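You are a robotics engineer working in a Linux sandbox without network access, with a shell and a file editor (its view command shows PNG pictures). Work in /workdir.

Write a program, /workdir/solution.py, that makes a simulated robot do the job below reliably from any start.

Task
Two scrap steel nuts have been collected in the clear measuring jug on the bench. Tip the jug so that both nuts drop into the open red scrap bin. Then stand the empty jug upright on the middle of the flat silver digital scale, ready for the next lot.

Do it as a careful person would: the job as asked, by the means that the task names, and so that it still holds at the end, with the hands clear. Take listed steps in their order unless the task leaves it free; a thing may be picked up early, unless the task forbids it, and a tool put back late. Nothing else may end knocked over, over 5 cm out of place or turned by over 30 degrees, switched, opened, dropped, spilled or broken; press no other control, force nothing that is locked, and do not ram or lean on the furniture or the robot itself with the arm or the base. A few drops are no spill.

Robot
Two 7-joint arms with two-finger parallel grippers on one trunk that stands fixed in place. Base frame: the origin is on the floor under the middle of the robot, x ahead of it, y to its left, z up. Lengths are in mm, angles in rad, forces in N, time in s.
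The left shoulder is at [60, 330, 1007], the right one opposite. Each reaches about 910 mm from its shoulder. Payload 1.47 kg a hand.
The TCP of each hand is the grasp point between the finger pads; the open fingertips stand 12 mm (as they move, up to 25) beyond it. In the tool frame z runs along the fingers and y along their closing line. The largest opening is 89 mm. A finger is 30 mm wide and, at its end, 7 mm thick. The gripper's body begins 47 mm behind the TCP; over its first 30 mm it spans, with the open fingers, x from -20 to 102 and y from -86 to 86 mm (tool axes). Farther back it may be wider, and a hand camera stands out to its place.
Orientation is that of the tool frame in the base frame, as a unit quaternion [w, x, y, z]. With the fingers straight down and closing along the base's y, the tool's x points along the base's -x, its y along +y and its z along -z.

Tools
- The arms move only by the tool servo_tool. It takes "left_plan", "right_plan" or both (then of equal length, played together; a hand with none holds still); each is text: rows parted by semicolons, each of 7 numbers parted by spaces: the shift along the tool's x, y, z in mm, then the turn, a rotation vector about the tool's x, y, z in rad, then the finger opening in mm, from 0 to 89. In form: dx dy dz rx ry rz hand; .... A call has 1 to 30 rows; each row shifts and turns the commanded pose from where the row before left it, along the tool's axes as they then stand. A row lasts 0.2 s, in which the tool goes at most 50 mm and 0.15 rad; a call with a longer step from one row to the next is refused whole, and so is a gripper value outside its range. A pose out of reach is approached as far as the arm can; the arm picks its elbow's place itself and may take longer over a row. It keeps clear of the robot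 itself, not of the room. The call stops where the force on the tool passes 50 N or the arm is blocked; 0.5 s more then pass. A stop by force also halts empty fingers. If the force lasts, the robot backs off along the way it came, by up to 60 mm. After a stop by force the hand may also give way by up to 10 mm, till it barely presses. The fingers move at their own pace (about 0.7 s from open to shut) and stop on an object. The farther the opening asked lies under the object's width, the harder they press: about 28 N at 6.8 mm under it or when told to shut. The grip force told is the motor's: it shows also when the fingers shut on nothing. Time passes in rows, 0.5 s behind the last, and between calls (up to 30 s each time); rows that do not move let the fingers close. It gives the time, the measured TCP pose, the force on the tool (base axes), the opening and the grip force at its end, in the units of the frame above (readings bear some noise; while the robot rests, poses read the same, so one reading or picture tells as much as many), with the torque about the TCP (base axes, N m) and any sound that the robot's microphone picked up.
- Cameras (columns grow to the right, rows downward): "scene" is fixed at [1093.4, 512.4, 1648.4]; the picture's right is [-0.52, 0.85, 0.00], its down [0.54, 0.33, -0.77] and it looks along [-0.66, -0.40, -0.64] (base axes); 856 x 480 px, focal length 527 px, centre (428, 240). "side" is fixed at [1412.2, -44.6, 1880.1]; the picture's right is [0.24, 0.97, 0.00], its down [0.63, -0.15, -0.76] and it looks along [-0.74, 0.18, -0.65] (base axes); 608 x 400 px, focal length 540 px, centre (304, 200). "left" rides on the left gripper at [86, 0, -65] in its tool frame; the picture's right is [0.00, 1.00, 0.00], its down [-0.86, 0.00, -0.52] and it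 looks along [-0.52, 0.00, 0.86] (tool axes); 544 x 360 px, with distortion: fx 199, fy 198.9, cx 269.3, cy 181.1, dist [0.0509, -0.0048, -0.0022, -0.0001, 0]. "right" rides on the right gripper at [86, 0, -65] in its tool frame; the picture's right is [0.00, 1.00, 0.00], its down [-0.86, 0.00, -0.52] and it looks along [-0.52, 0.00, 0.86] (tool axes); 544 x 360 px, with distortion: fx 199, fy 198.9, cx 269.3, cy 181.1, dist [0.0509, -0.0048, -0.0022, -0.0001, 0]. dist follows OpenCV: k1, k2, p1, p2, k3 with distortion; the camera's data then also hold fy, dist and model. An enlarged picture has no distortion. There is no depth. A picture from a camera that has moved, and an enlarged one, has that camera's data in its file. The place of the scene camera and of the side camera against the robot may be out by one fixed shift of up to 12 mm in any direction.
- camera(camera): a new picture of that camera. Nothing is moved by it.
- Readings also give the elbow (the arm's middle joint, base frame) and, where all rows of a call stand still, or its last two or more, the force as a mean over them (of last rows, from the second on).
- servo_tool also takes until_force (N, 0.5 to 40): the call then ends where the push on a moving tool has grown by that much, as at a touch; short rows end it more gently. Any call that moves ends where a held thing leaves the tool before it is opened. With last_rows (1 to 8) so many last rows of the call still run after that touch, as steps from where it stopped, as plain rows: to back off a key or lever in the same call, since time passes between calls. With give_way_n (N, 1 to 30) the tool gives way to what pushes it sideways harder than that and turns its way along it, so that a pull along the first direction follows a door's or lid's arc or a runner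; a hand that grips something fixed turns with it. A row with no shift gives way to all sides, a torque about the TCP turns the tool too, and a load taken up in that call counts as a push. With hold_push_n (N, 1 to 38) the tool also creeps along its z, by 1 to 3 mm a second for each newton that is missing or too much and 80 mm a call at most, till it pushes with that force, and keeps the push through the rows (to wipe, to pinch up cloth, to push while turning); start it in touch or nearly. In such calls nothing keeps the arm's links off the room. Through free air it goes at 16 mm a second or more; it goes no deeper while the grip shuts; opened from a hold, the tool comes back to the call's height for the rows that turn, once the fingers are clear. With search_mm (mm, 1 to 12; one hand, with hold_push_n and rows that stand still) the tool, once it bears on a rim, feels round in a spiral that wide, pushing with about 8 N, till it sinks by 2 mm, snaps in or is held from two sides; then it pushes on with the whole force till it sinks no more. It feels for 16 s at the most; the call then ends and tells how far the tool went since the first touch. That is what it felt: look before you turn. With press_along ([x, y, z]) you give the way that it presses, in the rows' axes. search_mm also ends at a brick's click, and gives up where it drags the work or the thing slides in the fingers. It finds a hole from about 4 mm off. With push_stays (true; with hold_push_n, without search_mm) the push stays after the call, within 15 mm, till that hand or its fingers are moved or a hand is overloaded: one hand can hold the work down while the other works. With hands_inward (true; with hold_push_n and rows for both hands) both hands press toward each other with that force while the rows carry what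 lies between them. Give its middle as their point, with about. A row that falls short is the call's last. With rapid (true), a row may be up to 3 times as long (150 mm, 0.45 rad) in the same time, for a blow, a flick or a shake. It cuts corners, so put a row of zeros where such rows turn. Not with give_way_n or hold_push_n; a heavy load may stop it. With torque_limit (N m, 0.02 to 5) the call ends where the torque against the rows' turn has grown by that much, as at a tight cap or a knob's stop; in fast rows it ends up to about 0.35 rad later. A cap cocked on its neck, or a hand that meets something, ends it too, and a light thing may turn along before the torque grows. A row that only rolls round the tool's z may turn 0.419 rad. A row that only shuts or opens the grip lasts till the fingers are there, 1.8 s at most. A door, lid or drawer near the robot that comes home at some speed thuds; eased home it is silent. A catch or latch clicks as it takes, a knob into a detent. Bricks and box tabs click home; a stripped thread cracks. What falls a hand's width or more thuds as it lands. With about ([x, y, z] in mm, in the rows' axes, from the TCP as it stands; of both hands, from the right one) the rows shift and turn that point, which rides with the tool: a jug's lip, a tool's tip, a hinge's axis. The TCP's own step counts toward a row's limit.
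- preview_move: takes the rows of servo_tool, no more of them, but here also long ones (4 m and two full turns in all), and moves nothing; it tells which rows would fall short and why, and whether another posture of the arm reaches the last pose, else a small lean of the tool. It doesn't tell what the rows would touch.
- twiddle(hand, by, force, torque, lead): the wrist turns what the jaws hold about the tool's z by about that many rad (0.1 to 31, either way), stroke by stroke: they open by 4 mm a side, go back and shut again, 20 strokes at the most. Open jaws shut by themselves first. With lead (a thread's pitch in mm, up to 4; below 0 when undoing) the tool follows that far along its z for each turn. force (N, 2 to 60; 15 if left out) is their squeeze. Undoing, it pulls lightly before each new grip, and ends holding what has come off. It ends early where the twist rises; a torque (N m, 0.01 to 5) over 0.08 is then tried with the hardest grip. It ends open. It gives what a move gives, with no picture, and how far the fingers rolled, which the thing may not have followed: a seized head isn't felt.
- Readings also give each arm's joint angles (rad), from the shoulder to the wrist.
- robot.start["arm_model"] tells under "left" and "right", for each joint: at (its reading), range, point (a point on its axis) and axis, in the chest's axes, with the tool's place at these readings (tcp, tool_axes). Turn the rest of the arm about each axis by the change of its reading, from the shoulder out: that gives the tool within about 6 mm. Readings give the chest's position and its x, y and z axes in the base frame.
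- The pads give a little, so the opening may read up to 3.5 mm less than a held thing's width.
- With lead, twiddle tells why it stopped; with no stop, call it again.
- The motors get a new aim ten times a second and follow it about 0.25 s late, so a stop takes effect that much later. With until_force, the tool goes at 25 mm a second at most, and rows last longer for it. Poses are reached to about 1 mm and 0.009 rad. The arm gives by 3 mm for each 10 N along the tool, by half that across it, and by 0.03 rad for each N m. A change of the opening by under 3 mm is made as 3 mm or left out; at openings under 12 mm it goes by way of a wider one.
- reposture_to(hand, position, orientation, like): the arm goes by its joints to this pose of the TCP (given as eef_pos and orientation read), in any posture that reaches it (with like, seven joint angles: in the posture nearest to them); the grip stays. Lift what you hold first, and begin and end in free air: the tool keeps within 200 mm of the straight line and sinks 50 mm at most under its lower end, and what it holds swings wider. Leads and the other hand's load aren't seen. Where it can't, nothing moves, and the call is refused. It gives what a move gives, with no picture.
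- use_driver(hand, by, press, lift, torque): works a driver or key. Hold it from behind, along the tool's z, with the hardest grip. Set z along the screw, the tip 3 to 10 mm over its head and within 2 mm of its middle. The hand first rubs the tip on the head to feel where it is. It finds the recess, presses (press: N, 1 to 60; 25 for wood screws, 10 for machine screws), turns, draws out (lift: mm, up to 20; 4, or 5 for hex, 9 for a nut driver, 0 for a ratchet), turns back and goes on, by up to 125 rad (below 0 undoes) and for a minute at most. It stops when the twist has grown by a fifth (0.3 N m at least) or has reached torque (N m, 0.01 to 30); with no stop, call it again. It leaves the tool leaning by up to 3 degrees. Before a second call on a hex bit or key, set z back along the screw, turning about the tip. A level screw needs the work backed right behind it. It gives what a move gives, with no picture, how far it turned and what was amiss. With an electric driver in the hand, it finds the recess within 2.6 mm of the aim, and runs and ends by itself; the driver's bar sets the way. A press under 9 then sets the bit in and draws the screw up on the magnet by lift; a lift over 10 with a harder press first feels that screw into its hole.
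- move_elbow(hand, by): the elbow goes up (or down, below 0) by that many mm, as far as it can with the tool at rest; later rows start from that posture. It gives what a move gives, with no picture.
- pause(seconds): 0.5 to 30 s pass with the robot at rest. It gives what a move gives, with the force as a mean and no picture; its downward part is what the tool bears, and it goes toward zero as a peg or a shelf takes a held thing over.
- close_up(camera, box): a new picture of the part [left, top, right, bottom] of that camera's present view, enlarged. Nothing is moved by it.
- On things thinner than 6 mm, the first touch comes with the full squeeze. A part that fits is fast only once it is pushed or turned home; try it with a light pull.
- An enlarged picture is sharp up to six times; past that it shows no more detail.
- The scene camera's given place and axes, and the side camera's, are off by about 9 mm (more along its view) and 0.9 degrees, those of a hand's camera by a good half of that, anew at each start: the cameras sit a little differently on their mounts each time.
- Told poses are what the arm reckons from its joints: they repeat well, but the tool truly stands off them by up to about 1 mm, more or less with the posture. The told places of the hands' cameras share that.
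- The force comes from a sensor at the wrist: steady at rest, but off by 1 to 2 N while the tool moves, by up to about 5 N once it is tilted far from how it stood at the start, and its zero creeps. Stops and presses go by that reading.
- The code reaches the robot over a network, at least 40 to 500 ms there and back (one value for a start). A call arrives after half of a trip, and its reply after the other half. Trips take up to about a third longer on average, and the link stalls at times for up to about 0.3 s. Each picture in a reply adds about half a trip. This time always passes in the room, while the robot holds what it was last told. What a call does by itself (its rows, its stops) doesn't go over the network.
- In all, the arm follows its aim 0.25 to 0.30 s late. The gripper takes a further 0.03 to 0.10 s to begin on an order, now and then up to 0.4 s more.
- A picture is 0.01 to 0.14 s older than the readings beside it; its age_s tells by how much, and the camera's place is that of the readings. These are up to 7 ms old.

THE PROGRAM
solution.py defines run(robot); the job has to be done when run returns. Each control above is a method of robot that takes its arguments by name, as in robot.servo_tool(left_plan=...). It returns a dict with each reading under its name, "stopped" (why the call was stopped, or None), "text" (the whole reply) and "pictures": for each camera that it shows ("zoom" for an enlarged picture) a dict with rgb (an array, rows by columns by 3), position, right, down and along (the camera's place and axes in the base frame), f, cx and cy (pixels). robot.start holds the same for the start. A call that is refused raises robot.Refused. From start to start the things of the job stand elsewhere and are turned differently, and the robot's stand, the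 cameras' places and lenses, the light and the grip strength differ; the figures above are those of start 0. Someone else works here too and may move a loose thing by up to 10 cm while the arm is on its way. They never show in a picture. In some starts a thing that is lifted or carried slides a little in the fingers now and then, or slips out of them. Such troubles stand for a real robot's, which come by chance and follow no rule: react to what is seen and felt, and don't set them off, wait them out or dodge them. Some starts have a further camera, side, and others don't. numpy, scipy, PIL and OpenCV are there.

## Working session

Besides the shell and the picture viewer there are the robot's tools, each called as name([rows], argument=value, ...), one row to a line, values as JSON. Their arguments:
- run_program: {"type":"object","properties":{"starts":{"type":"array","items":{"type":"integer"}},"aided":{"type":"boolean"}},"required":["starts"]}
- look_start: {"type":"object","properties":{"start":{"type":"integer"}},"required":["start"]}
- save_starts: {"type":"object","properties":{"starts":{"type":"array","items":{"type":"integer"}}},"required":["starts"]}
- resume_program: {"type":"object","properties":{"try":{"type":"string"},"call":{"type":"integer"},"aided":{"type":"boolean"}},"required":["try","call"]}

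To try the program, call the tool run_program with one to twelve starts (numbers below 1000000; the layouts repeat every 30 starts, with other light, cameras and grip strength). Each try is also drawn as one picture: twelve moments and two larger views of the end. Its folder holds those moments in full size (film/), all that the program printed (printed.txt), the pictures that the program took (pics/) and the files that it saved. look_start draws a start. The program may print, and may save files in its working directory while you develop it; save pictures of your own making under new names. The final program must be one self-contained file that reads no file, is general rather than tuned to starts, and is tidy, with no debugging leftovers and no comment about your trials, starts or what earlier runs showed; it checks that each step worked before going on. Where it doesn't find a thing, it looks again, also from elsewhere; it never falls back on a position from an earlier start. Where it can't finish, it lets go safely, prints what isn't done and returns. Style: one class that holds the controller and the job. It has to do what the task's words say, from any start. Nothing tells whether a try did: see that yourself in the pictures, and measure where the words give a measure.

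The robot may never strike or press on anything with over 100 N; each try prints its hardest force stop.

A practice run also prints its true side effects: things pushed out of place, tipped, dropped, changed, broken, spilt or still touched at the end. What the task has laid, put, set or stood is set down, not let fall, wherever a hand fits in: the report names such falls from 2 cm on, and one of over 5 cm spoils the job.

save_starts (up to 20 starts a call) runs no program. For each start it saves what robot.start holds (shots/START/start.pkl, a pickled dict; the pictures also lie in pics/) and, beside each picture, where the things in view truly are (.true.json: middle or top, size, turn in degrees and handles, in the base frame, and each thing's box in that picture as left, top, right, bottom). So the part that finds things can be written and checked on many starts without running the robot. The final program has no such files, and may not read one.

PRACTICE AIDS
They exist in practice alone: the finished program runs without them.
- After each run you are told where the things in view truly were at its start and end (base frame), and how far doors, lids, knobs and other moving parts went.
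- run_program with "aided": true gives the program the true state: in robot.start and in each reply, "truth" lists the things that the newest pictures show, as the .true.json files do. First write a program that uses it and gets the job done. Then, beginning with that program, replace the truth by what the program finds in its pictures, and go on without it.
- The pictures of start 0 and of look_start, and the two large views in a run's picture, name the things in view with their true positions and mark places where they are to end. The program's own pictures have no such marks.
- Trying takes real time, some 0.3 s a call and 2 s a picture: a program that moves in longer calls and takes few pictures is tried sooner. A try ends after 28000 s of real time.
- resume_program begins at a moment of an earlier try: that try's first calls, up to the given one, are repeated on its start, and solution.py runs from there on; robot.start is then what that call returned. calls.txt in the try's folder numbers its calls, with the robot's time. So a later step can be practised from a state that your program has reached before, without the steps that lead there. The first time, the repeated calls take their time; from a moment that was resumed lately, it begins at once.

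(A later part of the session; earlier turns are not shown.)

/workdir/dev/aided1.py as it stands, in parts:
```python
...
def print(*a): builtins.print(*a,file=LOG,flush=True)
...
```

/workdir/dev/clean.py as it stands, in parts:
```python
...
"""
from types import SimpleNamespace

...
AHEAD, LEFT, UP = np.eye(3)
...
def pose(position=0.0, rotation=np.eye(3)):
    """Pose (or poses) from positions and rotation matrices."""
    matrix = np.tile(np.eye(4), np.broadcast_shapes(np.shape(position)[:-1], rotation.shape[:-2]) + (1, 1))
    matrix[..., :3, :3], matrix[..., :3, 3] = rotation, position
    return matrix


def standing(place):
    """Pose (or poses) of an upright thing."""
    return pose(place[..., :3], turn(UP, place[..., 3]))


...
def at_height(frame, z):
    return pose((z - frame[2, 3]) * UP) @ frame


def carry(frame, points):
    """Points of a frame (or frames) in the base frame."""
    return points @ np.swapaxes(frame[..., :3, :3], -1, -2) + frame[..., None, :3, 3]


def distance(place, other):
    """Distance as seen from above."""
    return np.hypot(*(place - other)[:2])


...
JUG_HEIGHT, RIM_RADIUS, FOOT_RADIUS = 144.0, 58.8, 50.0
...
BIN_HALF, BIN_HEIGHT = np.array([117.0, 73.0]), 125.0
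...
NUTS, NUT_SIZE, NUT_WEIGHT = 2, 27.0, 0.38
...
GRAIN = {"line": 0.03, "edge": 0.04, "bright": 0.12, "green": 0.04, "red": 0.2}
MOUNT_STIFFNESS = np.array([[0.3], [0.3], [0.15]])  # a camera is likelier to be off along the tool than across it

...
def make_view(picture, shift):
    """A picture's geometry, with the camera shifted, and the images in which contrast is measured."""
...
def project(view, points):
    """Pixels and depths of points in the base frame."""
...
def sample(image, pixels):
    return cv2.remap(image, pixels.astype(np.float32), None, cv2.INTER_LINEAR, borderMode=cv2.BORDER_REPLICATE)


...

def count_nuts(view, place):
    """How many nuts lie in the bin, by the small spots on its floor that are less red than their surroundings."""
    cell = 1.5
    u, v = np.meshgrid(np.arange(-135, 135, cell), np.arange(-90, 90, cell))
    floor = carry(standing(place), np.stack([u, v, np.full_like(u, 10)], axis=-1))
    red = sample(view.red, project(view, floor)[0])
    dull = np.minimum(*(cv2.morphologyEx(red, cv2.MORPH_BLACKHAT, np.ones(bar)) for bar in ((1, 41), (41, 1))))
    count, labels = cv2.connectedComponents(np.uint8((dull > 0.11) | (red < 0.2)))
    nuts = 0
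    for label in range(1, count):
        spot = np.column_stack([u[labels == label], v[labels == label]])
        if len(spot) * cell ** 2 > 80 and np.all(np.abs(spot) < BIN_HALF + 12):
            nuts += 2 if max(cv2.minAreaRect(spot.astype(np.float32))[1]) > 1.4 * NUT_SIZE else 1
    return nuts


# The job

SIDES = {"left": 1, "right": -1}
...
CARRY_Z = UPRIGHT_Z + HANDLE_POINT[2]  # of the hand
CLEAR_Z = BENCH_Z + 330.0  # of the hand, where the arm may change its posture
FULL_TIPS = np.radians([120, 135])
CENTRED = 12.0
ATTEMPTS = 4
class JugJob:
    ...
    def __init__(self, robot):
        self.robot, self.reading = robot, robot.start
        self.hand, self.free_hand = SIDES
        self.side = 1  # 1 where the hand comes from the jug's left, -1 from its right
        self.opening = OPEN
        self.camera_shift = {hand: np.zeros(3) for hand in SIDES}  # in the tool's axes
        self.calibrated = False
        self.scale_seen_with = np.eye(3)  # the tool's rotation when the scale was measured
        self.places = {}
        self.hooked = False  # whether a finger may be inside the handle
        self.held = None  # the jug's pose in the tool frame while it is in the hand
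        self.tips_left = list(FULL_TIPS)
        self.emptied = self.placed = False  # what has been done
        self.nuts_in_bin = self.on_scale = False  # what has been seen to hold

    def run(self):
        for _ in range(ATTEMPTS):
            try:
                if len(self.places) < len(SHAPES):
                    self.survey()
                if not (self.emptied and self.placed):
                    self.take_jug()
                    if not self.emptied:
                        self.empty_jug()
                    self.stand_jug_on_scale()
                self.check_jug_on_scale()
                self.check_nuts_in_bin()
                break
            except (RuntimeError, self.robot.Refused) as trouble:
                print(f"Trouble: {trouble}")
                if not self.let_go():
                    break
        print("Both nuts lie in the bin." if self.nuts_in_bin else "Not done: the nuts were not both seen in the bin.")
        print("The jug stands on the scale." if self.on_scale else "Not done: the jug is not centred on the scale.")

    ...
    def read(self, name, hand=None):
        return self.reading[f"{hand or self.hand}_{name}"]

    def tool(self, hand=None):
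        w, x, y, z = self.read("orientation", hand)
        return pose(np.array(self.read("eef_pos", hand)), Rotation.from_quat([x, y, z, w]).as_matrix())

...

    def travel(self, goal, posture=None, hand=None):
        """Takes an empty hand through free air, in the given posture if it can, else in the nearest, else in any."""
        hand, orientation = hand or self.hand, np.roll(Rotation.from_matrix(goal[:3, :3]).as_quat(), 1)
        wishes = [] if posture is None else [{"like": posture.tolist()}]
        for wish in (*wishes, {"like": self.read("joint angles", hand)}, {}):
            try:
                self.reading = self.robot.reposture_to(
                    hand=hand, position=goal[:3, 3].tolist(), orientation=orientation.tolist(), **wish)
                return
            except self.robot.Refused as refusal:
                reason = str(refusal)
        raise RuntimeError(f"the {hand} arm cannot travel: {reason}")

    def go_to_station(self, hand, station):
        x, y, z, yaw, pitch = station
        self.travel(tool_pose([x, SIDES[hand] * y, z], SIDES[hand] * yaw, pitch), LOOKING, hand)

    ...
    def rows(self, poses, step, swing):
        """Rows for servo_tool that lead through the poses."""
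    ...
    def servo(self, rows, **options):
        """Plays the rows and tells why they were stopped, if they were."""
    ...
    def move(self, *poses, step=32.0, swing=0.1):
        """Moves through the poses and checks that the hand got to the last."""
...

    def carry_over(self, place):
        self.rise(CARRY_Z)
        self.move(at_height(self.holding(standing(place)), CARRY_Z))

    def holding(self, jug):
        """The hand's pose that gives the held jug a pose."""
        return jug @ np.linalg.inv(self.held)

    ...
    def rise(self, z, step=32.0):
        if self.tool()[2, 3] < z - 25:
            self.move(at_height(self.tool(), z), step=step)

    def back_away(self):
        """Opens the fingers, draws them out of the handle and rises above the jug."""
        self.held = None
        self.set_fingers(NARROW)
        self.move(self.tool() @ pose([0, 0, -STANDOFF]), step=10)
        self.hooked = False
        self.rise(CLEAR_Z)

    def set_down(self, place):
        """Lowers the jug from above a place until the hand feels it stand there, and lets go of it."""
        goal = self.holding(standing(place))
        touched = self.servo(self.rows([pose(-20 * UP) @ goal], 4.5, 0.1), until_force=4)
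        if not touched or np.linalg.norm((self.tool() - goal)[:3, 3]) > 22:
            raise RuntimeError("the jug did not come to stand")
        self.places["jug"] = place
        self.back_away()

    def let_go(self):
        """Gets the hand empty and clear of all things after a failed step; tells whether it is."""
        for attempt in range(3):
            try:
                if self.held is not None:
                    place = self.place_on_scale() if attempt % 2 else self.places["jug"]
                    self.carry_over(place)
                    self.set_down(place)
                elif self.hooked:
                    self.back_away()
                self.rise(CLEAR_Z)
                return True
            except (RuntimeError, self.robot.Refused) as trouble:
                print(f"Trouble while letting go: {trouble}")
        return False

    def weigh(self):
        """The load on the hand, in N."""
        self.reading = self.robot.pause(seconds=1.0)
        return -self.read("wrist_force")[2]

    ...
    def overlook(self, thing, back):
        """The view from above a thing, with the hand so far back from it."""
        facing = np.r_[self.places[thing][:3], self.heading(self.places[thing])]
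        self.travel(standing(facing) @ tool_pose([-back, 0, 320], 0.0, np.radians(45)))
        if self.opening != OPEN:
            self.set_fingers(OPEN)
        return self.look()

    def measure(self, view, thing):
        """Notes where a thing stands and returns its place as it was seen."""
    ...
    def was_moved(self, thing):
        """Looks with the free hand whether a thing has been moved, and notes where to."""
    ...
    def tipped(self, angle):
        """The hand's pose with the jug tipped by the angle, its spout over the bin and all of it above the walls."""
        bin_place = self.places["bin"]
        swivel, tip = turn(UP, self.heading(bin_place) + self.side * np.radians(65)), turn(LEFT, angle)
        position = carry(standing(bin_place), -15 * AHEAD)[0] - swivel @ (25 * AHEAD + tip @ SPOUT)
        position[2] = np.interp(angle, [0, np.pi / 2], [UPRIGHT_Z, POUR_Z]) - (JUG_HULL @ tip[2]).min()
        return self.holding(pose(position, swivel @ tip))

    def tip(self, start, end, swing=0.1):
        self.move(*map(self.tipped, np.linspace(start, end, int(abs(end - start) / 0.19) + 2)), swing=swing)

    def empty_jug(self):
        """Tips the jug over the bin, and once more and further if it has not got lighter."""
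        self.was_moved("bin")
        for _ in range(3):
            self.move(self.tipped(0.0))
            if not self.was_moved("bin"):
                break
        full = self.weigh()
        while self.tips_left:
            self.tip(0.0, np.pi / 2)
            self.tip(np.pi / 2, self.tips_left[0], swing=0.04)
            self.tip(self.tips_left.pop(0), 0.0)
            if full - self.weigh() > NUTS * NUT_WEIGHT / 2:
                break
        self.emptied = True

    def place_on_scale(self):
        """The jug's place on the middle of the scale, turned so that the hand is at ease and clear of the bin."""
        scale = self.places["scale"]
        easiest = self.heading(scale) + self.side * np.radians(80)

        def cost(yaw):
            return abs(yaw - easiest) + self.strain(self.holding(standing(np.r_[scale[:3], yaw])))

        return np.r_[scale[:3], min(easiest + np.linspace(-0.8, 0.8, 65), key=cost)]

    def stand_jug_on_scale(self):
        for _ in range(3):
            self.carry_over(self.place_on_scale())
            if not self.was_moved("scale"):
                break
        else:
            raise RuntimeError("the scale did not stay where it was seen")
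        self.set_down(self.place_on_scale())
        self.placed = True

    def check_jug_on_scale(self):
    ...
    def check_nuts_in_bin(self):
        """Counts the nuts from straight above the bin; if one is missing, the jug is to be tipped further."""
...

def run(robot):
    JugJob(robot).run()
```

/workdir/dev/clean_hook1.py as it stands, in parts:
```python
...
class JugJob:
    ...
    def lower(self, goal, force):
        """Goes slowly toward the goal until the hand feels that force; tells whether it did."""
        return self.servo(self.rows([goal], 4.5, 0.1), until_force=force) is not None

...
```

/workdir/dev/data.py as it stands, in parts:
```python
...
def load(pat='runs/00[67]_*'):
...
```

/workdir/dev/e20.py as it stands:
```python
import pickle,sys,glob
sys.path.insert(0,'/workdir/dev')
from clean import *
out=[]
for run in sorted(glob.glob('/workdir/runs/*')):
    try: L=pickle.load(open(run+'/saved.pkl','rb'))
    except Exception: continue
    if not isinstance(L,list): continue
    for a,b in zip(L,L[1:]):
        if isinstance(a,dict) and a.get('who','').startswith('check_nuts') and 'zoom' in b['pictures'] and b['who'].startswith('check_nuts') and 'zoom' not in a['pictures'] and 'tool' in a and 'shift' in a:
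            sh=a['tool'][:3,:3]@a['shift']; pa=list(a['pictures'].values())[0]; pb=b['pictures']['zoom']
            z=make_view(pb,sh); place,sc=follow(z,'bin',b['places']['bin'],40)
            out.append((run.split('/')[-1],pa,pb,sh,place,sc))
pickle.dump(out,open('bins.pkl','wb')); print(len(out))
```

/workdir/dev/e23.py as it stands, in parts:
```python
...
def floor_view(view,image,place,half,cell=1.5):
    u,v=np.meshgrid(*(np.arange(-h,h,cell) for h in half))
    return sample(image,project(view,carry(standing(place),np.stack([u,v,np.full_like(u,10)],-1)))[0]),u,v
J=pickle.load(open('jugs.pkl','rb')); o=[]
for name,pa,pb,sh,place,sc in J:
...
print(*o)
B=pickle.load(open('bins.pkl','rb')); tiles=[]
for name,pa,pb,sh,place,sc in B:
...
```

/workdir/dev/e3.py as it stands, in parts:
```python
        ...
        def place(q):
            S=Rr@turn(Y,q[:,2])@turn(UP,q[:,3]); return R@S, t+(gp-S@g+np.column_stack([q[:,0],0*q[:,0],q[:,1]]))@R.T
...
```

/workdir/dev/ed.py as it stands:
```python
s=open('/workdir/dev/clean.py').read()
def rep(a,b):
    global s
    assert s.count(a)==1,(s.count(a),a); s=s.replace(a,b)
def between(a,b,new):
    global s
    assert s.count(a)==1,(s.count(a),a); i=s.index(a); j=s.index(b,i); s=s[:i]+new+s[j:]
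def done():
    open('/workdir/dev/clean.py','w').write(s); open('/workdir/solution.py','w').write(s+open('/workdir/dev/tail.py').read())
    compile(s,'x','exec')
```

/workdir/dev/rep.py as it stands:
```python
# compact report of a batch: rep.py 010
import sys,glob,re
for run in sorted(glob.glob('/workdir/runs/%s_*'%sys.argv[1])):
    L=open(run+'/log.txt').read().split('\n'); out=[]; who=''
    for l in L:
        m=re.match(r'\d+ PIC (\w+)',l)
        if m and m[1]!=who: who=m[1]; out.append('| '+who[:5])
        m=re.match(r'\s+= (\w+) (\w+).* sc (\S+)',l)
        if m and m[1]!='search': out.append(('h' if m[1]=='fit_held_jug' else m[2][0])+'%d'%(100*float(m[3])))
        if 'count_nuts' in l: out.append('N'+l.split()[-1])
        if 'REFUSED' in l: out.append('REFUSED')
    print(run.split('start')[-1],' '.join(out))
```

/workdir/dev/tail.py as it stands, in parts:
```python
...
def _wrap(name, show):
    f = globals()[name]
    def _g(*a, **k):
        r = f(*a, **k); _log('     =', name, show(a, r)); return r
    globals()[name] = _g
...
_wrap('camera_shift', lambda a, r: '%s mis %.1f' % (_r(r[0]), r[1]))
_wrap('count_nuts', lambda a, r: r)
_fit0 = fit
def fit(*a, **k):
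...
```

View /workdir/dev/t.png

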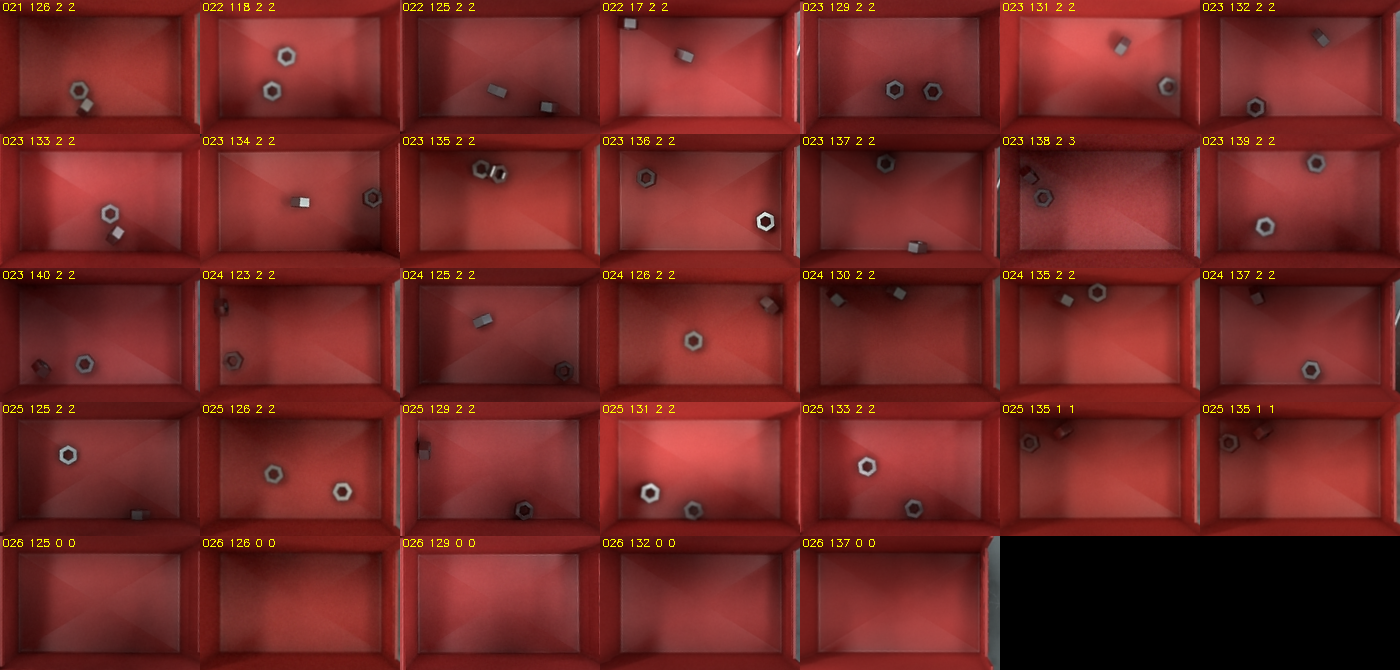

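```bash
cd /workdir/dev && python3 - <<'E'
exec(open('/workdir/dev/ed.py').read())
between('def count_nuts','# The job\n','''def floor_view(view, image, place, half_size):
    """The floor of a vessel as seen from above, and the coordinates of its cells in the vessel's frame."""
    u, v = np.meshgrid(*(np.arange(-half, half, FLOOR_CELL) for half in half_size))
    floor = carry(standing(place), np.stack([u, v, np.full_like(u, 10)], axis=-1))
    return sample(image, project(view, floor)[0]), u, v


def jug_is_empty(view, place):
    """Whether the floor of a jug on the bright pan is free of dark spots."""
    grey, u, v = floor_view(view, view.grey, place, (RIM_RADIUS, RIM_RADIUS))
    dark = cv2.morphologyEx(cv2.GaussianBlur(grey, (0, 0), 1.5), cv2.MORPH_BLACKHAT, np.ones((15, 15)))
    return dark[np.hypot(u, v) < FOOT_RADIUS - NUT_SIZE / 2].max() < 0.22


def count_nuts(view, place):
    """How many nuts lie in the bin, by the small spots on its floor that are less red than their surroundings."""
    red, u, v = floor_view(view, view.red, place, BIN_HALF + 18)
    dull = np.minimum(*(cv2.morphologyEx(red, cv2.MORPH_BLACKHAT, np.ones(bar)) for bar in ((1, 41), (41, 1))))
    count, labels = cv2.connectedComponents(np.uint8((dull > 0.11) | (red < 0.2)))
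    nuts = 0
    for label in range(1, count):
        spot = np.column_stack([u[labels == label], v[labels == label]])
        if len(spot) * FLOOR_CELL ** 2 > 80 and np.all(np.abs(spot) < BIN_HALF + 12):
            nuts += 2 if max(cv2.minAreaRect(spot.astype(np.float32))[1]) > 1.4 * NUT_SIZE else 1
    return nuts


''')
rep('''MOUNT_STIFFNESS = ''','''FLOOR_CELL = 1.5
MOUNT_STIFFNESS = ''')
between('    def travel(self','    def go_to_station','''    def travel(self, goal, posture=None, hand=None):
        """Takes an empty hand through free air to a pose, or a little above it if there is no way there.

        The arm takes the given posture if it can, else the nearest, else any."""
        hand, orientation = hand or self.hand, np.roll(Rotation.from_matrix(goal[:3, :3]).as_quat(), 1).tolist()
        wishes = [] if posture is None else [{"like": posture.tolist()}]
        for wish, lift in product([*wishes, {"like": self.read("joint angles", hand)}, {}], (0, 15, 30)):
            try:
                self.reading = self.robot.reposture_to(
                    hand=hand, position=(goal[:3, 3] + lift * UP).tolist(), orientation=orientation, **wish)
                return
            except self.robot.Refused as refusal:
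                reason = str(refusal)
        raise RuntimeError(f"the {hand} arm cannot travel: {reason}")

''')
rep('from types import','from itertools import product\nfrom types import')
between('    def carry_over','    def holding','''    def carry_over(self, place, z=CARRY_Z):
        self.rise(z)
        self.move(at_height(self.holding(standing(place)), z))

''')
between('    def set_down','    def let_go','''    def lower(self, place, height):
        """Lowers the jug to a height over a place, or until the hand feels a touch; tells whether it felt one."""
        goal = pose(height * UP) @ self.holding(standing(place))
        return bool(self.servo(self.rows([goal], 4.5, 0.1), until_force=4))

    def set_down(self, place):
        """Lowers the jug from above a place until the hand feels it stand there, and lets go of it."""
        touched = self.lower(place, -20)
        if not touched or np.linalg.norm((self.tool() @ self.held)[:3, 3] - place[:3]) > 22:
            raise RuntimeError("the jug did not come to stand")
        self.places["jug"] = place
        self.back_away()

''')
rep('''                    self.carry_over(place)
                    self.set_down(place)''','''                    self.carry_over(place, CLEAR_Z)
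                    self.set_down(place)''')
between('    def empty_jug','    def place_on_scale','''    def aim_at_bin(self, angle):
        """Holds the jug, tipped by the angle, over the bin where that now stands."""
        for _ in range(3):
            self.move(self.tipped(angle))
            if not self.was_moved("bin"):
                return
        raise RuntimeError("the bin did not stay where it was seen")

    def empty_jug(self):
        """Tips the jug over the bin, and once more and further if it has not got lighter."""
        self.was_moved("bin")
        self.aim_at_bin(0.0)
        full = self.weigh()
        for angle in FULL_TIPS:
            self.tip(0.0, BRINK)
            self.aim_at_bin(BRINK)
            self.tip(BRINK, angle, swing=0.04)
            self.tip(angle, 0.0)
            if full - self.weigh() > NUTS * NUT_WEIGHT / 2:
                break
        self.emptied = True

''')
between('    def stand_jug_on_scale','def run(robot)','''    def aim_at_scale(self):
        """Brings the jug to just above the pan, looking on the way; tells whether the scale stayed where it was."""
        self.carry_over(self.place_on_scale())
        if self.was_moved("scale"):
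            return False
        self.lower(self.place_on_scale(), 25)
        return not self.was_moved("scale")

    def stand_jug_on_scale(self):
        self.was_moved("bin")
        if not any(self.aim_at_scale() for _ in range(3)):
            raise RuntimeError("the scale did not stay where it was seen")
        self.set_down(self.place_on_scale())
        self.placed = True

    def check_jug(self):
        """Sees from above whether the jug stands on the middle of the scale and is empty."""
        view = self.overlook("jug", 145)
        self.measure(view, "scale")
        self.measure(view, "jug")
        off = distance(self.places["jug"], self.places["scale"])
        self.placed = self.on_scale = off <= CENTRED
        if not self.on_scale:
            raise RuntimeError(f"the jug stands {off:.0f} mm off the middle of the scale")
        self.emptied = jug_is_empty(view, self.places["jug"])
        if not self.emptied:
            raise RuntimeError("there is still a nut in the jug")

    def check_bin(self):
        """Counts the nuts from straight above the bin."""
        view = self.overlook("bin", 45)
        self.measure(view, "bin")
        self.nuts_in_bin = count_nuts(view, self.places["bin"]) >= NUTS


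''')
rep('''                self.check_jug_on_scale()
                self.check_nuts_in_bin()''','''                self.check_jug()
                self.check_bin()''')
rep('''        self.tips_left = list(FULL_TIPS)
''','')
rep('''FULL_TIPS = np.radians([120, 135])
''','''BRINK = np.radians(80)  # tipped this far, the jug still holds the nuts
FULL_TIPS = np.radians([120, 135])
''')
done()
E
cat > e24.py <<'E'
import pickle,sys
sys.path.insert(0,'/workdir/dev')
import clean
from clean import *
import inspect
B=pickle.load(open('bins.pkl','rb')); V=[(make_view(pa,sh),place) for name,pa,pb,sh,place,sc in B]
src=inspect.getsource(count_nuts)
for th in (0.11,0.09,0.075,0.06):
    for area in (80,50,30):
        g=dict(vars(clean)); exec(src.replace('0.11',str(th)).replace('> 80','> %d'%area),g)
        print(th,area,''.join(str(g['count_nuts'](v,p)) for v,p in V))
J=pickle.load(open('jugs.pkl','rb')); print(''.join('e' if jug_is_empty(make_view(pa,sh),place) else 'N' for name,pa,pb,sh,place,sc in J))
E
python3 e24.py
```

```text
0.11 80 222222222222222122222222221100000
0.11 50 222222222222222222222222221100000
0.11 30 222222222222222222222222221100000
0.09 80 222222222222222222222222221100000
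0.09 50 222222222222222222222222222100000
0.09 30 222222222222322222222222222100000
0.075 80 222222222222322222223222222100000
0.075 50 222222222222322222223222222100000
0.075 30 222222222222322222223222222100000
0.06 80 222322222223432222223222222100010
0.06 50 222322222223432322223222222200010
0.06 30 222322222233432322223223222200111
eeeeeeeeeeeeeeeeeeeeeeeeeeeeeeeeeeeeeeNNNNN
```

```bash
cd /workdir/dev && python3 - <<'E'
exec(open('/workdir/dev/ed.py').read())
rep('dull > 0.11','dull > 0.09'); rep('** 2 > 80','** 2 > 50')
t=open('tail.py').read()
if 'jug_is_empty' not in t: open('tail.py','w').write(t.replace("_wrap('count_nuts', lambda a, r: r)","_wrap('count_nuts', lambda a, r: r)\n_wrap('jug_is_empty', lambda a, r: r)"))
done()
E
sed -i "s/check_nuts/check_bin/g" e20.py; sed -i "s/m=re.match(r'\\\\d+ PIC (\\\\w+)',l)/m=re.match(r'\\\\d+ PIC (\\\\w+)',l)/" rep.py; python3 -c "import sys; sys.path.insert(0,'/workdir/dev'); import clean"
```

```text
(no output)
```

run_program(starts=[141,142,143,144,145,146,147,148,149,150,151,152])

```text
start 141: the program ran to its end; ended at 106 s after 61 calls; force stops 0; side effects: none; picture: runs/027_start141/film.png
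truly, at the start (base frame, mm): measuring jug middle [685.0, 422.0, 922.0], turned 180.0 degrees; scrap bin middle [722.0, 254.0, 912.0], turned -101.0 degrees; M16 nut middle [680.0, 422.0, 860.0], turned -90.0 degrees; M16 nut middle [720.0, 422.0, 860.0], turned -90.0 degrees; kitchen scale pan top [708.0, 12.0, 868.0], turned -90.0 degrees; kitchen scale tare button middle [604.0, -43.0, 869.0], slid to -0.0 (shut 0.0, open 2.0); kitchen scale middle [690.0, 12.0, 859.0], turned -90.0 degrees
truly, at the end (base frame, mm): measuring jug middle [699.0, -1.0, 940.0], turned -130.0 degrees; scrap bin middle [690.0, 209.0, 912.0], turned -100.0 degrees; M16 nut middle [769.0, 195.0, 866.0], turned -76.0 degrees; M16 nut middle [677.0, 154.0, 860.0], turned -3.0 degrees; kitchen scale pan top [708.0, 12.0, 868.0], turned -90.0 degrees; kitchen scale middle [690.0, 12.0, 859.0], turned -90.0 degrees; kitchen scale tare button middle [604.0, -43.0, 869.0], slid to -0.0 (shut 0.0, open 2.0); small bronze bush middle [870.0, -18.0, 871.0], turned -90.0 degrees
truly, parts that move: kitchen scale tare button slides from 0 (shut) to 2 (open) mm: -0 at the start, -0 to -0 on the way, -0 at the end; left bench drawer slides from 0 (shut) to 400 (open) mm: 0 at the start, 0 to 0 on the way, 0 at the end
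Both nuts lie in the bin.
The jug stands on the scale.

start 142: the program ran to its end; ended at 103 s after 61 calls; force stops 0; side effects: none; picture: runs/027_start142/film.png
truly, at the start (base frame, mm): measuring jug middle [635.0, 357.0, 922.0], turned 180.0 degrees; scrap bin middle [694.0, 188.0, 912.0], turned 83.0 degrees; M16 nut middle [630.0, 357.0, 860.0], turned -90.0 degrees; M16 nut middle [670.0, 357.0, 860.0], turned -90.0 degrees; kitchen scale pan top [658.0, -53.0, 868.0], turned -90.0 degrees; kitchen scale tare button middle [554.0, -108.0, 869.0], slid to -0.0 (shut 0.0, open 2.0); kitchen scale middle [640.0, -53.0, 859.0], turned -90.0 degrees
truly, at the end (base frame, mm): measuring jug middle [645.0, -64.0, 940.0], turned -134.0 degrees; scrap bin middle [694.0, 189.0, 912.0], turned 84.0 degrees; M16 nut middle [645.0, 155.0, 860.0], turned -48.0 degrees; M16 nut middle [722.0, 240.0, 860.0], turned -75.0 degrees; kitchen scale pan top [658.0, -53.0, 868.0], turned -90.0 degrees; kitchen scale middle [640.0, -53.0, 859.0], turned -90.0 degrees; kitchen scale tare button middle [554.0, -108.0, 869.0], slid to -0.0 (shut 0.0, open 2.0); small bronze bush middle [820.0, -83.0, 871.0], turned -90.0 degrees; left bench drawer middle [697.0, 117.0, 734.0], slid to 0.0 (shut 0.0, open 400.0)
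truly, parts that move: kitchen scale tare button slides from 0 (shut) to 2 (open) mm: -0 at the start, -0 to -0 on the way, -0 at the end; left bench drawer slides from 0 (shut) to 400 (open) mm: 0 at the start, 0 to 0 on the way, 0 at the end
Both nuts lie in the bin.
The jug stands on the scale.

start 143: the program ran to its end; ended at 107 s after 61 calls; force stops 0; side effects: none; picture: runs/027_start143/film.png
truly, at the start (base frame, mm): measuring jug middle [635.0, 405.0, 922.0], turned 180.0 degrees; scrap bin middle [759.0, 205.0, 912.0], turned -100.0 degrees; M16 nut middle [630.0, 405.0, 860.0], turned -90.0 degrees; M16 nut middle [670.0, 405.0, 860.0], turned -90.0 degrees; kitchen scale pan top [658.0, -5.0, 868.0], turned -90.0 degrees; kitchen scale tare button middle [554.0, -60.0, 869.0], slid to -0.0 (shut 0.0, open 2.0)
truly, at the end (base frame, mm): measuring jug middle [653.0, -20.0, 940.0], turned -131.0 degrees; scrap bin middle [759.0, 205.0, 912.0], turned -100.0 degrees; M16 nut middle [846.0, 135.0, 860.0], turned -98.0 degrees; M16 nut middle [825.0, 223.0, 860.0], turned -14.0 degrees; kitchen scale pan top [658.0, -5.0, 868.0], turned -90.0 degrees; kitchen scale middle [640.0, -5.0, 859.0], turned -90.0 degrees; small bronze bush middle [820.0, -35.0, 871.0], turned -90.0 degrees; small bronze bush middle [870.0, -35.0, 871.0], turned -70.0 degrees; kitchen scale tare button middle [554.0, -60.0, 869.0], slid to -0.0 (shut 0.0, open 2.0); left bench drawer middle [697.0, 167.0, 734.0], slid to 0.0 (shut 0.0, open 400.0); blue bush tray middle [845.0, -75.0, 865.0], turned -90.0 degrees
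truly, parts that move: kitchen scale tare button slides from 0 (shut) to 2 (open) mm: -0 at the start, -0 to -0 on the way, -0 at the end; left bench drawer slides from 0 (shut) to 400 (open) mm: 0 at the start, 0 to 0 on the way, 0 at the end
Both nuts lie in the bin.
The jug stands on the scale.

start 144: the program ran to its end; ended at 110 s after 58 calls; force stops 0; side effects: none; picture: runs/027_start144/film.png
truly, at the start (base frame, mm): measuring jug middle [724.0, 250.0, 922.0], turned 180.0 degrees; scrap bin middle [675.0, 76.0, 912.0], turned 104.0 degrees; M16 nut middle [719.0, 250.0, 860.0], turned -90.0 degrees; M16 nut middle [759.0, 250.0, 860.0], turned -90.0 degrees; kitchen scale pan top [747.0, -160.0, 868.0], turned -90.0 degrees
truly, at the end (base frame, mm): measuring jug middle [742.0, -171.0, 940.0], turned -120.0 degrees; scrap bin middle [675.0, 76.0, 912.0], turned 105.0 degrees; M16 nut middle [616.0, 8.0, 860.0], turned 36.0 degrees; M16 nut middle [650.0, 26.0, 866.0], turned -50.0 degrees; kitchen scale pan top [747.0, -160.0, 868.0], turned -90.0 degrees; kitchen scale middle [729.0, -160.0, 859.0], turned -90.0 degrees; kitchen scale tare button middle [643.0, -215.0, 869.0], slid to -0.0 (shut 0.0, open 2.0); left bench drawer middle [697.0, 117.0, 734.0], slid to 0.0 (shut 0.0, open 400.0)
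truly, parts that move: kitchen scale tare button slides from 0 (shut) to 2 (open) mm: -0 at the start, -0 to -0 on the way, -0 at the end; left bench drawer slides from 0 (shut) to 400 (open) mm: 0 at the start, 0 to 0 on the way, 0 at the end; right bench drawer slides from 0 (shut) to 400 (open) mm: 0 at the start, 0 to 0 on the way, 0 at the end
Both nuts lie in the bin.
The jug stands on the scale.

start 145: the program ran to its end; ended at 109 s after 61 calls; force stops 0; side effects: none; picture: runs/027_start145/film.png
truly, at the start (base frame, mm): measuring jug middle [635.0, 292.0, 922.0], turned 180.0 degrees; scrap bin middle [627.0, 110.0, 912.0], turned 77.0 degrees; M16 nut middle [630.0, 292.0, 860.0], turned -90.0 degrees; M16 nut middle [670.0, 292.0, 860.0], turned -90.0 degrees; kitchen scale pan top [658.0, -118.0, 868.0], turned -90.0 degrees
truly, at the end (base frame, mm): measuring jug middle [661.0, -134.0, 940.0], turned -127.0 degrees; scrap bin middle [628.0, 110.0, 912.0], turned 77.0 degrees; M16 nut middle [636.0, 87.0, 866.0], turned 72.0 degrees; M16 nut middle [676.0, 118.0, 860.0], turned -153.0 degrees; kitchen scale pan top [658.0, -118.0, 868.0], turned -90.0 degrees; kitchen scale middle [640.0, -118.0, 859.0], turned -90.0 degrees; kitchen scale tare button middle [554.0, -173.0, 869.0], slid to -0.0 (shut 0.0, open 2.0)
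truly, parts that move: kitchen scale tare button slides from 0 (shut) to 2 (open) mm: -0 at the start, -0 to -0 on the way, -0 at the end; left bench drawer slides from 0 (shut) to 400 (open) mm: 0 at the start, 0 to 0 on the way, 0 at the end
Both nuts lie in the bin.
The jug stands on the scale.

start 146: the program ran to its end; ended at 109 s after 58 calls; force stops 0; side effects: none; picture: runs/027_start146/film.png
truly, at the start (base frame, mm): measuring jug middle [635.0, 199.0, 922.0], turned 180.0 degrees; scrap bin middle [721.0, -26.0, 912.0], turned 96.0 degrees; M16 nut middle [630.0, 199.0, 860.0], turned -90.0 degrees; M16 nut middle [670.0, 199.0, 860.0], turned -90.0 degrees; kitchen scale pan top [658.0, -211.0, 868.0], turned -90.0 degrees; kitchen scale tare button middle [554.0, -266.0, 869.0], slid to -0.0 (shut 0.0, open 2.0)
truly, at the end (base frame, mm): measuring jug middle [647.0, -222.0, 940.0], turned -140.0 degrees; scrap bin middle [722.0, -25.0, 912.0], turned 96.0 degrees; M16 nut middle [782.0, 24.0, 860.0], turned 146.0 degrees; M16 nut middle [722.0, -11.0, 860.0], turned 62.0 degrees; kitchen scale pan top [658.0, -211.0, 868.0], turned -90.0 degrees; kitchen scale middle [640.0, -211.0, 859.0], turned -90.0 degrees; small bronze bush middle [820.0, -241.0, 871.0], turned -90.0 degrees; kitchen scale tare button middle [554.0, -266.0, 869.0], slid to -0.0 (shut 0.0, open 2.0); small bronze bush middle [870.0, -241.0, 871.0], turned -70.0 degrees; blue bush tray middle [845.0, -281.0, 865.0], turned -90.0 degrees
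truly, parts that move: kitchen scale tare button slides from 0 (shut) to 2 (open) mm: -0 at the start, -0 to -0 on the way, -0 at the end; left bench drawer slides from 0 (shut) to 400 (open) mm: 0 at the start, 0 to 0 on the way, 0 at the end; right bench drawer slides from 0 (shut) to 400 (open) mm: 0 at the start, 0 to 0 on the way, 0 at the end
Both nuts lie in the bin.
The jug stands on the scale.

start 147: the program ran to its end; ended at 100 s after 61 calls; force stops 0; side effects: none; picture: runs/027_start147/film.png
truly, at the start (base frame, mm): measuring jug middle [635.0, 394.0, 922.0], turned 180.0 degrees; scrap bin middle [721.0, 209.0, 912.0], turned 91.0 degrees; M16 nut middle [630.0, 394.0, 860.0], turned -90.0 degrees; M16 nut middle [670.0, 394.0, 860.0], turned -90.0 degrees; kitchen scale pan top [658.0, -16.0, 868.0], turned -90.0 degrees
truly, at the end (base frame, mm): measuring jug middle [647.0, -30.0, 940.0], turned -129.0 degrees; scrap bin middle [721.0, 210.0, 912.0], turned 92.0 degrees; M16 nut middle [773.0, 248.0, 860.0], turned 71.0 degrees; M16 nut middle [743.0, 188.0, 860.0], turned 21.0 degrees; kitchen scale pan top [658.0, -16.0, 868.0], turned -90.0 degrees; kitchen scale middle [640.0, -16.0, 859.0], turned -90.0 degrees; small bronze bush middle [820.0, -46.0, 871.0], turned -90.0 degrees; kitchen scale tare button middle [554.0, -71.0, 869.0], slid to -0.0 (shut 0.0, open 2.0); small bronze bush middle [870.0, -46.0, 871.0], turned -70.0 degrees; left bench drawer middle [697.0, 167.0, 734.0], slid to 0.0 (shut 0.0, open 400.0)
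truly, parts that move: kitchen scale tare button slides from 0 (shut) to 2 (open) mm: -0 at the start, -0 to -0 on the way, -0 at the end; left bench drawer slides from 0 (shut) to 400 (open) mm: 0 at the start, 0 to 0 on the way, 0 at the end
Both nuts lie in the bin.
The jug stands on the scale.

start 148: the program ran to its end; ended at 102 s after 64 calls; force stops 0; side effects: none; picture: runs/027_start148/film.png
truly, at the start (base frame, mm): measuring jug middle [635.0, 453.0, 922.0], turned 180.0 degrees; scrap bin middle [615.0, 260.0, 912.0], turned 88.0 degrees; M16 nut middle [630.0, 453.0, 860.0], turned -90.0 degrees; M16 nut middle [670.0, 453.0, 860.0], turned -90.0 degrees; kitchen scale pan top [658.0, 43.0, 868.0], turned -90.0 degrees; kitchen scale tare button middle [554.0, -12.0, 869.0], slid to -0.0 (shut 0.0, open 2.0)
truly, at the end (base frame, mm): measuring jug middle [649.0, 36.0, 940.0], turned -128.0 degrees; scrap bin middle [616.0, 262.0, 912.0], turned 89.0 degrees; M16 nut middle [625.0, 234.0, 860.0], turned -129.0 degrees; M16 nut middle [630.0, 265.0, 860.0], turned -6.0 degrees; kitchen scale pan top [658.0, 43.0, 868.0], turned -90.0 degrees; kitchen scale middle [640.0, 43.0, 859.0], turned -90.0 degrees; kitchen scale tare button middle [554.0, -12.0, 869.0], slid to -0.0 (shut 0.0, open 2.0)
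truly, parts that move: kitchen scale tare button slides from 0 (shut) to 2 (open) mm: -0 at the start, -0 to -0 on the way, -0 at the end; left bench drawer slides from 0 (shut) to 400 (open) mm: 0 at the start, 0 to 0 on the way, 0 at the end
Both nuts lie in the bin.
The jug stands on the scale.

start 149: the program ran to its end; ended at 103 s after 61 calls; force stops 0; side effects: none; picture: runs/027_start149/film.png
truly, at the start (base frame, mm): measuring jug middle [635.0, 334.0, 922.0], turned 180.0 degrees; scrap bin middle [768.0, 133.0, 912.0], turned 108.0 degrees; M16 nut middle [630.0, 334.0, 860.0], turned -90.0 degrees; M16 nut middle [670.0, 334.0, 860.0], turned -90.0 degrees; kitchen scale pan top [658.0, -76.0, 868.0], turned -90.0 degrees; kitchen scale tare button middle [554.0, -131.0, 869.0], slid to -0.0 (shut 0.0, open 2.0); kitchen scale middle [640.0, -76.0, 859.0], turned -90.0 degrees
truly, at the end (base frame, mm): measuring jug middle [651.0, -89.0, 940.0], turned -130.0 degrees; scrap bin middle [767.0, 135.0, 912.0], turned 108.0 degrees; M16 nut middle [837.0, 120.0, 860.0], turned -71.0 degrees; M16 nut middle [757.0, 180.0, 860.0], turned 50.0 degrees; kitchen scale pan top [658.0, -76.0, 868.0], turned -90.0 degrees; kitchen scale middle [640.0, -76.0, 859.0], turned -90.0 degrees; small bronze bush middle [820.0, -106.0, 871.0], turned -90.0 degrees; small bronze bush middle [870.0, -106.0, 871.0], turned -70.0 degrees; left bench drawer middle [697.0, 117.0, 734.0], slid to 0.0 (shut 0.0, open 400.0); blue bush tray middle [845.0, -146.0, 865.0], turned -90.0 degrees; kitchen scale tare button middle [554.0, -131.0, 869.0], slid to -0.0 (shut 0.0, open 2.0)
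truly, parts that move: kitchen scale tare button slides from 0 (shut) to 2 (open) mm: -0 at the start, -0 to -0 on the way, -0 at the end; left bench drawer slides from 0 (shut) to 400 (open) mm: 0 at the start, 0 to 0 on the way, 0 at the end
Both nuts lie in the bin.
The jug stands on the scale.

start 150: the program ran to its end; ended at 110 s after 61 calls; force stops 0; side effects: none; picture: runs/027_start150/film.png
truly, at the start (base frame, mm): measuring jug middle [635.0, 411.0, 922.0], turned 180.0 degrees; scrap bin middle [735.0, 187.0, 912.0], turned -91.0 degrees; M16 nut middle [630.0, 411.0, 860.0], turned -90.0 degrees; M16 nut middle [670.0, 411.0, 860.0], turned -90.0 degrees; kitchen scale pan top [658.0, 1.0, 868.0], turned -90.0 degrees; kitchen scale tare button middle [554.0, -54.0, 869.0], slid to -0.0 (shut 0.0, open 2.0)
truly, at the end (base frame, mm): measuring jug middle [654.0, -11.0, 940.0], turned -119.0 degrees; scrap bin middle [735.0, 189.0, 912.0], turned -90.0 degrees; M16 nut middle [666.0, 141.0, 866.0], turned 124.0 degrees; M16 nut middle [711.0, 216.0, 860.0], turned -162.0 degrees; kitchen scale pan top [658.0, 1.0, 868.0], turned -90.0 degrees; kitchen scale middle [640.0, 1.0, 859.0], turned -90.0 degrees; small bronze bush middle [820.0, -29.0, 871.0], turned -90.0 degrees; kitchen scale tare button middle [554.0, -54.0, 869.0], slid to -0.0 (shut 0.0, open 2.0); small bronze bush middle [870.0, -29.0, 871.0], turned -70.0 degrees; left bench drawer middle [697.0, 117.0, 734.0], slid to 0.0 (shut 0.0, open 400.0); blue bush tray middle [845.0, -69.0, 865.0], turned -90.0 degrees
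truly, parts that move: kitchen scale tare button slides from 0 (shut) to 2 (open) mm: -0 at the start, -0 to -0 on the way, -0 at the end; left bench drawer slides from 0 (shut) to 400 (open) mm: 0 at the start, 0 to 0 on the way, 0 at the end
Both nuts lie in the bin.
The jug stands on the scale.

start 151: the program ran to its end; ended at 243 s after 114 calls; force stops 0; side effects: none; picture: runs/027_start151/film.png
truly, at the start (base frame, mm): measuring jug middle [685.0, 353.0, 922.0], turned 180.0 degrees; scrap bin middle [683.0, 157.0, 912.0], turned 93.0 degrees; M16 nut middle [680.0, 353.0, 860.0], turned -90.0 degrees; M16 nut middle [720.0, 353.0, 860.0], turned -90.0 degrees; kitchen scale pan top [708.0, -57.0, 868.0], turned -90.0 degrees; kitchen scale tare button middle [604.0, -112.0, 869.0], slid to -0.0 (shut 0.0, open 2.0); kitchen scale middle [690.0, -57.0, 859.0], turned -90.0 degrees
truly, at the end (base frame, mm): measuring jug middle [697.0, -66.0, 940.0], turned -133.0 degrees; scrap bin middle [684.0, 156.0, 912.0], turned 93.0 degrees; M16 nut middle [745.0, 109.0, 860.0], turned 144.0 degrees; M16 nut middle [695.0, 132.0, 860.0], turned -109.0 degrees; kitchen scale pan top [708.0, -57.0, 868.0], turned -90.0 degrees; kitchen scale middle [690.0, -57.0, 859.0], turned -90.0 degrees; kitchen scale tare button middle [604.0, -112.0, 869.0], slid to -0.0 (shut 0.0, open 2.0); left bench drawer middle [747.0, 167.0, 734.0], slid to 0.0 (shut 0.0, open 400.0)
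truly, parts that move: kitchen scale tare button slides from 0 (shut) to 2 (open) mm: -0 at the start, -0 to -0 on the way, -0 at the end; left bench drawer slides from 0 (shut) to 400 (open) mm: 0 at the start, 0 to 0 on the way, 0 at the end
Trouble: there is still a nut in the jug
Both nuts lie in the bin.
The jug stands on the scale.

start 152: the program ran to its end; ended at 96 s after 58 calls; force stops 0; side effects: none; picture: runs/027_start152/film.png
truly, at the start (base frame, mm): measuring jug middle [635.0, 205.0, 922.0], turned 180.0 degrees; scrap bin middle [724.0, 43.0, 912.0], turned -89.0 degrees; M16 nut middle [630.0, 205.0, 860.0], turned -90.0 degrees; M16 nut middle [670.0, 205.0, 860.0], turned -90.0 degrees; kitchen scale pan top [658.0, -205.0, 868.0], turned -90.0 degrees; kitchen scale tare button middle [554.0, -260.0, 869.0], slid to -0.0 (shut 0.0, open 2.0)
truly, at the end (base frame, mm): measuring jug middle [649.0, -216.0, 940.0], turned -148.0 degrees; scrap bin middle [724.0, 43.0, 912.0], turned -89.0 degrees; M16 nut middle [706.0, 55.0, 866.0], turned 22.0 degrees; M16 nut middle [820.0, 39.0, 860.0], turned -164.0 degrees; kitchen scale pan top [658.0, -205.0, 868.0], turned -90.0 degrees; kitchen scale middle [640.0, -205.0, 859.0], turned -90.0 degrees; small bronze bush middle [820.0, -235.0, 871.0], turned -90.0 degrees; left bench drawer middle [697.0, 117.0, 734.0], slid to 0.0 (shut 0.0, open 400.0)
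truly, parts that move: kitchen scale tare button slides from 0 (shut) to 2 (open) mm: -0 at the start, -0 to -0 on the way, -0 at the end; left bench drawer slides from 0 (shut) to 400 (open) mm: 0 at the start, 0 to 0 on the way, 0 at the end; right bench drawer slides from 0 (shut) to 400 (open) mm: 0 at the start, 0 to 0 on the way, 0 at the end
Both nuts lie in the bin.
The jug stands on the scale.
```

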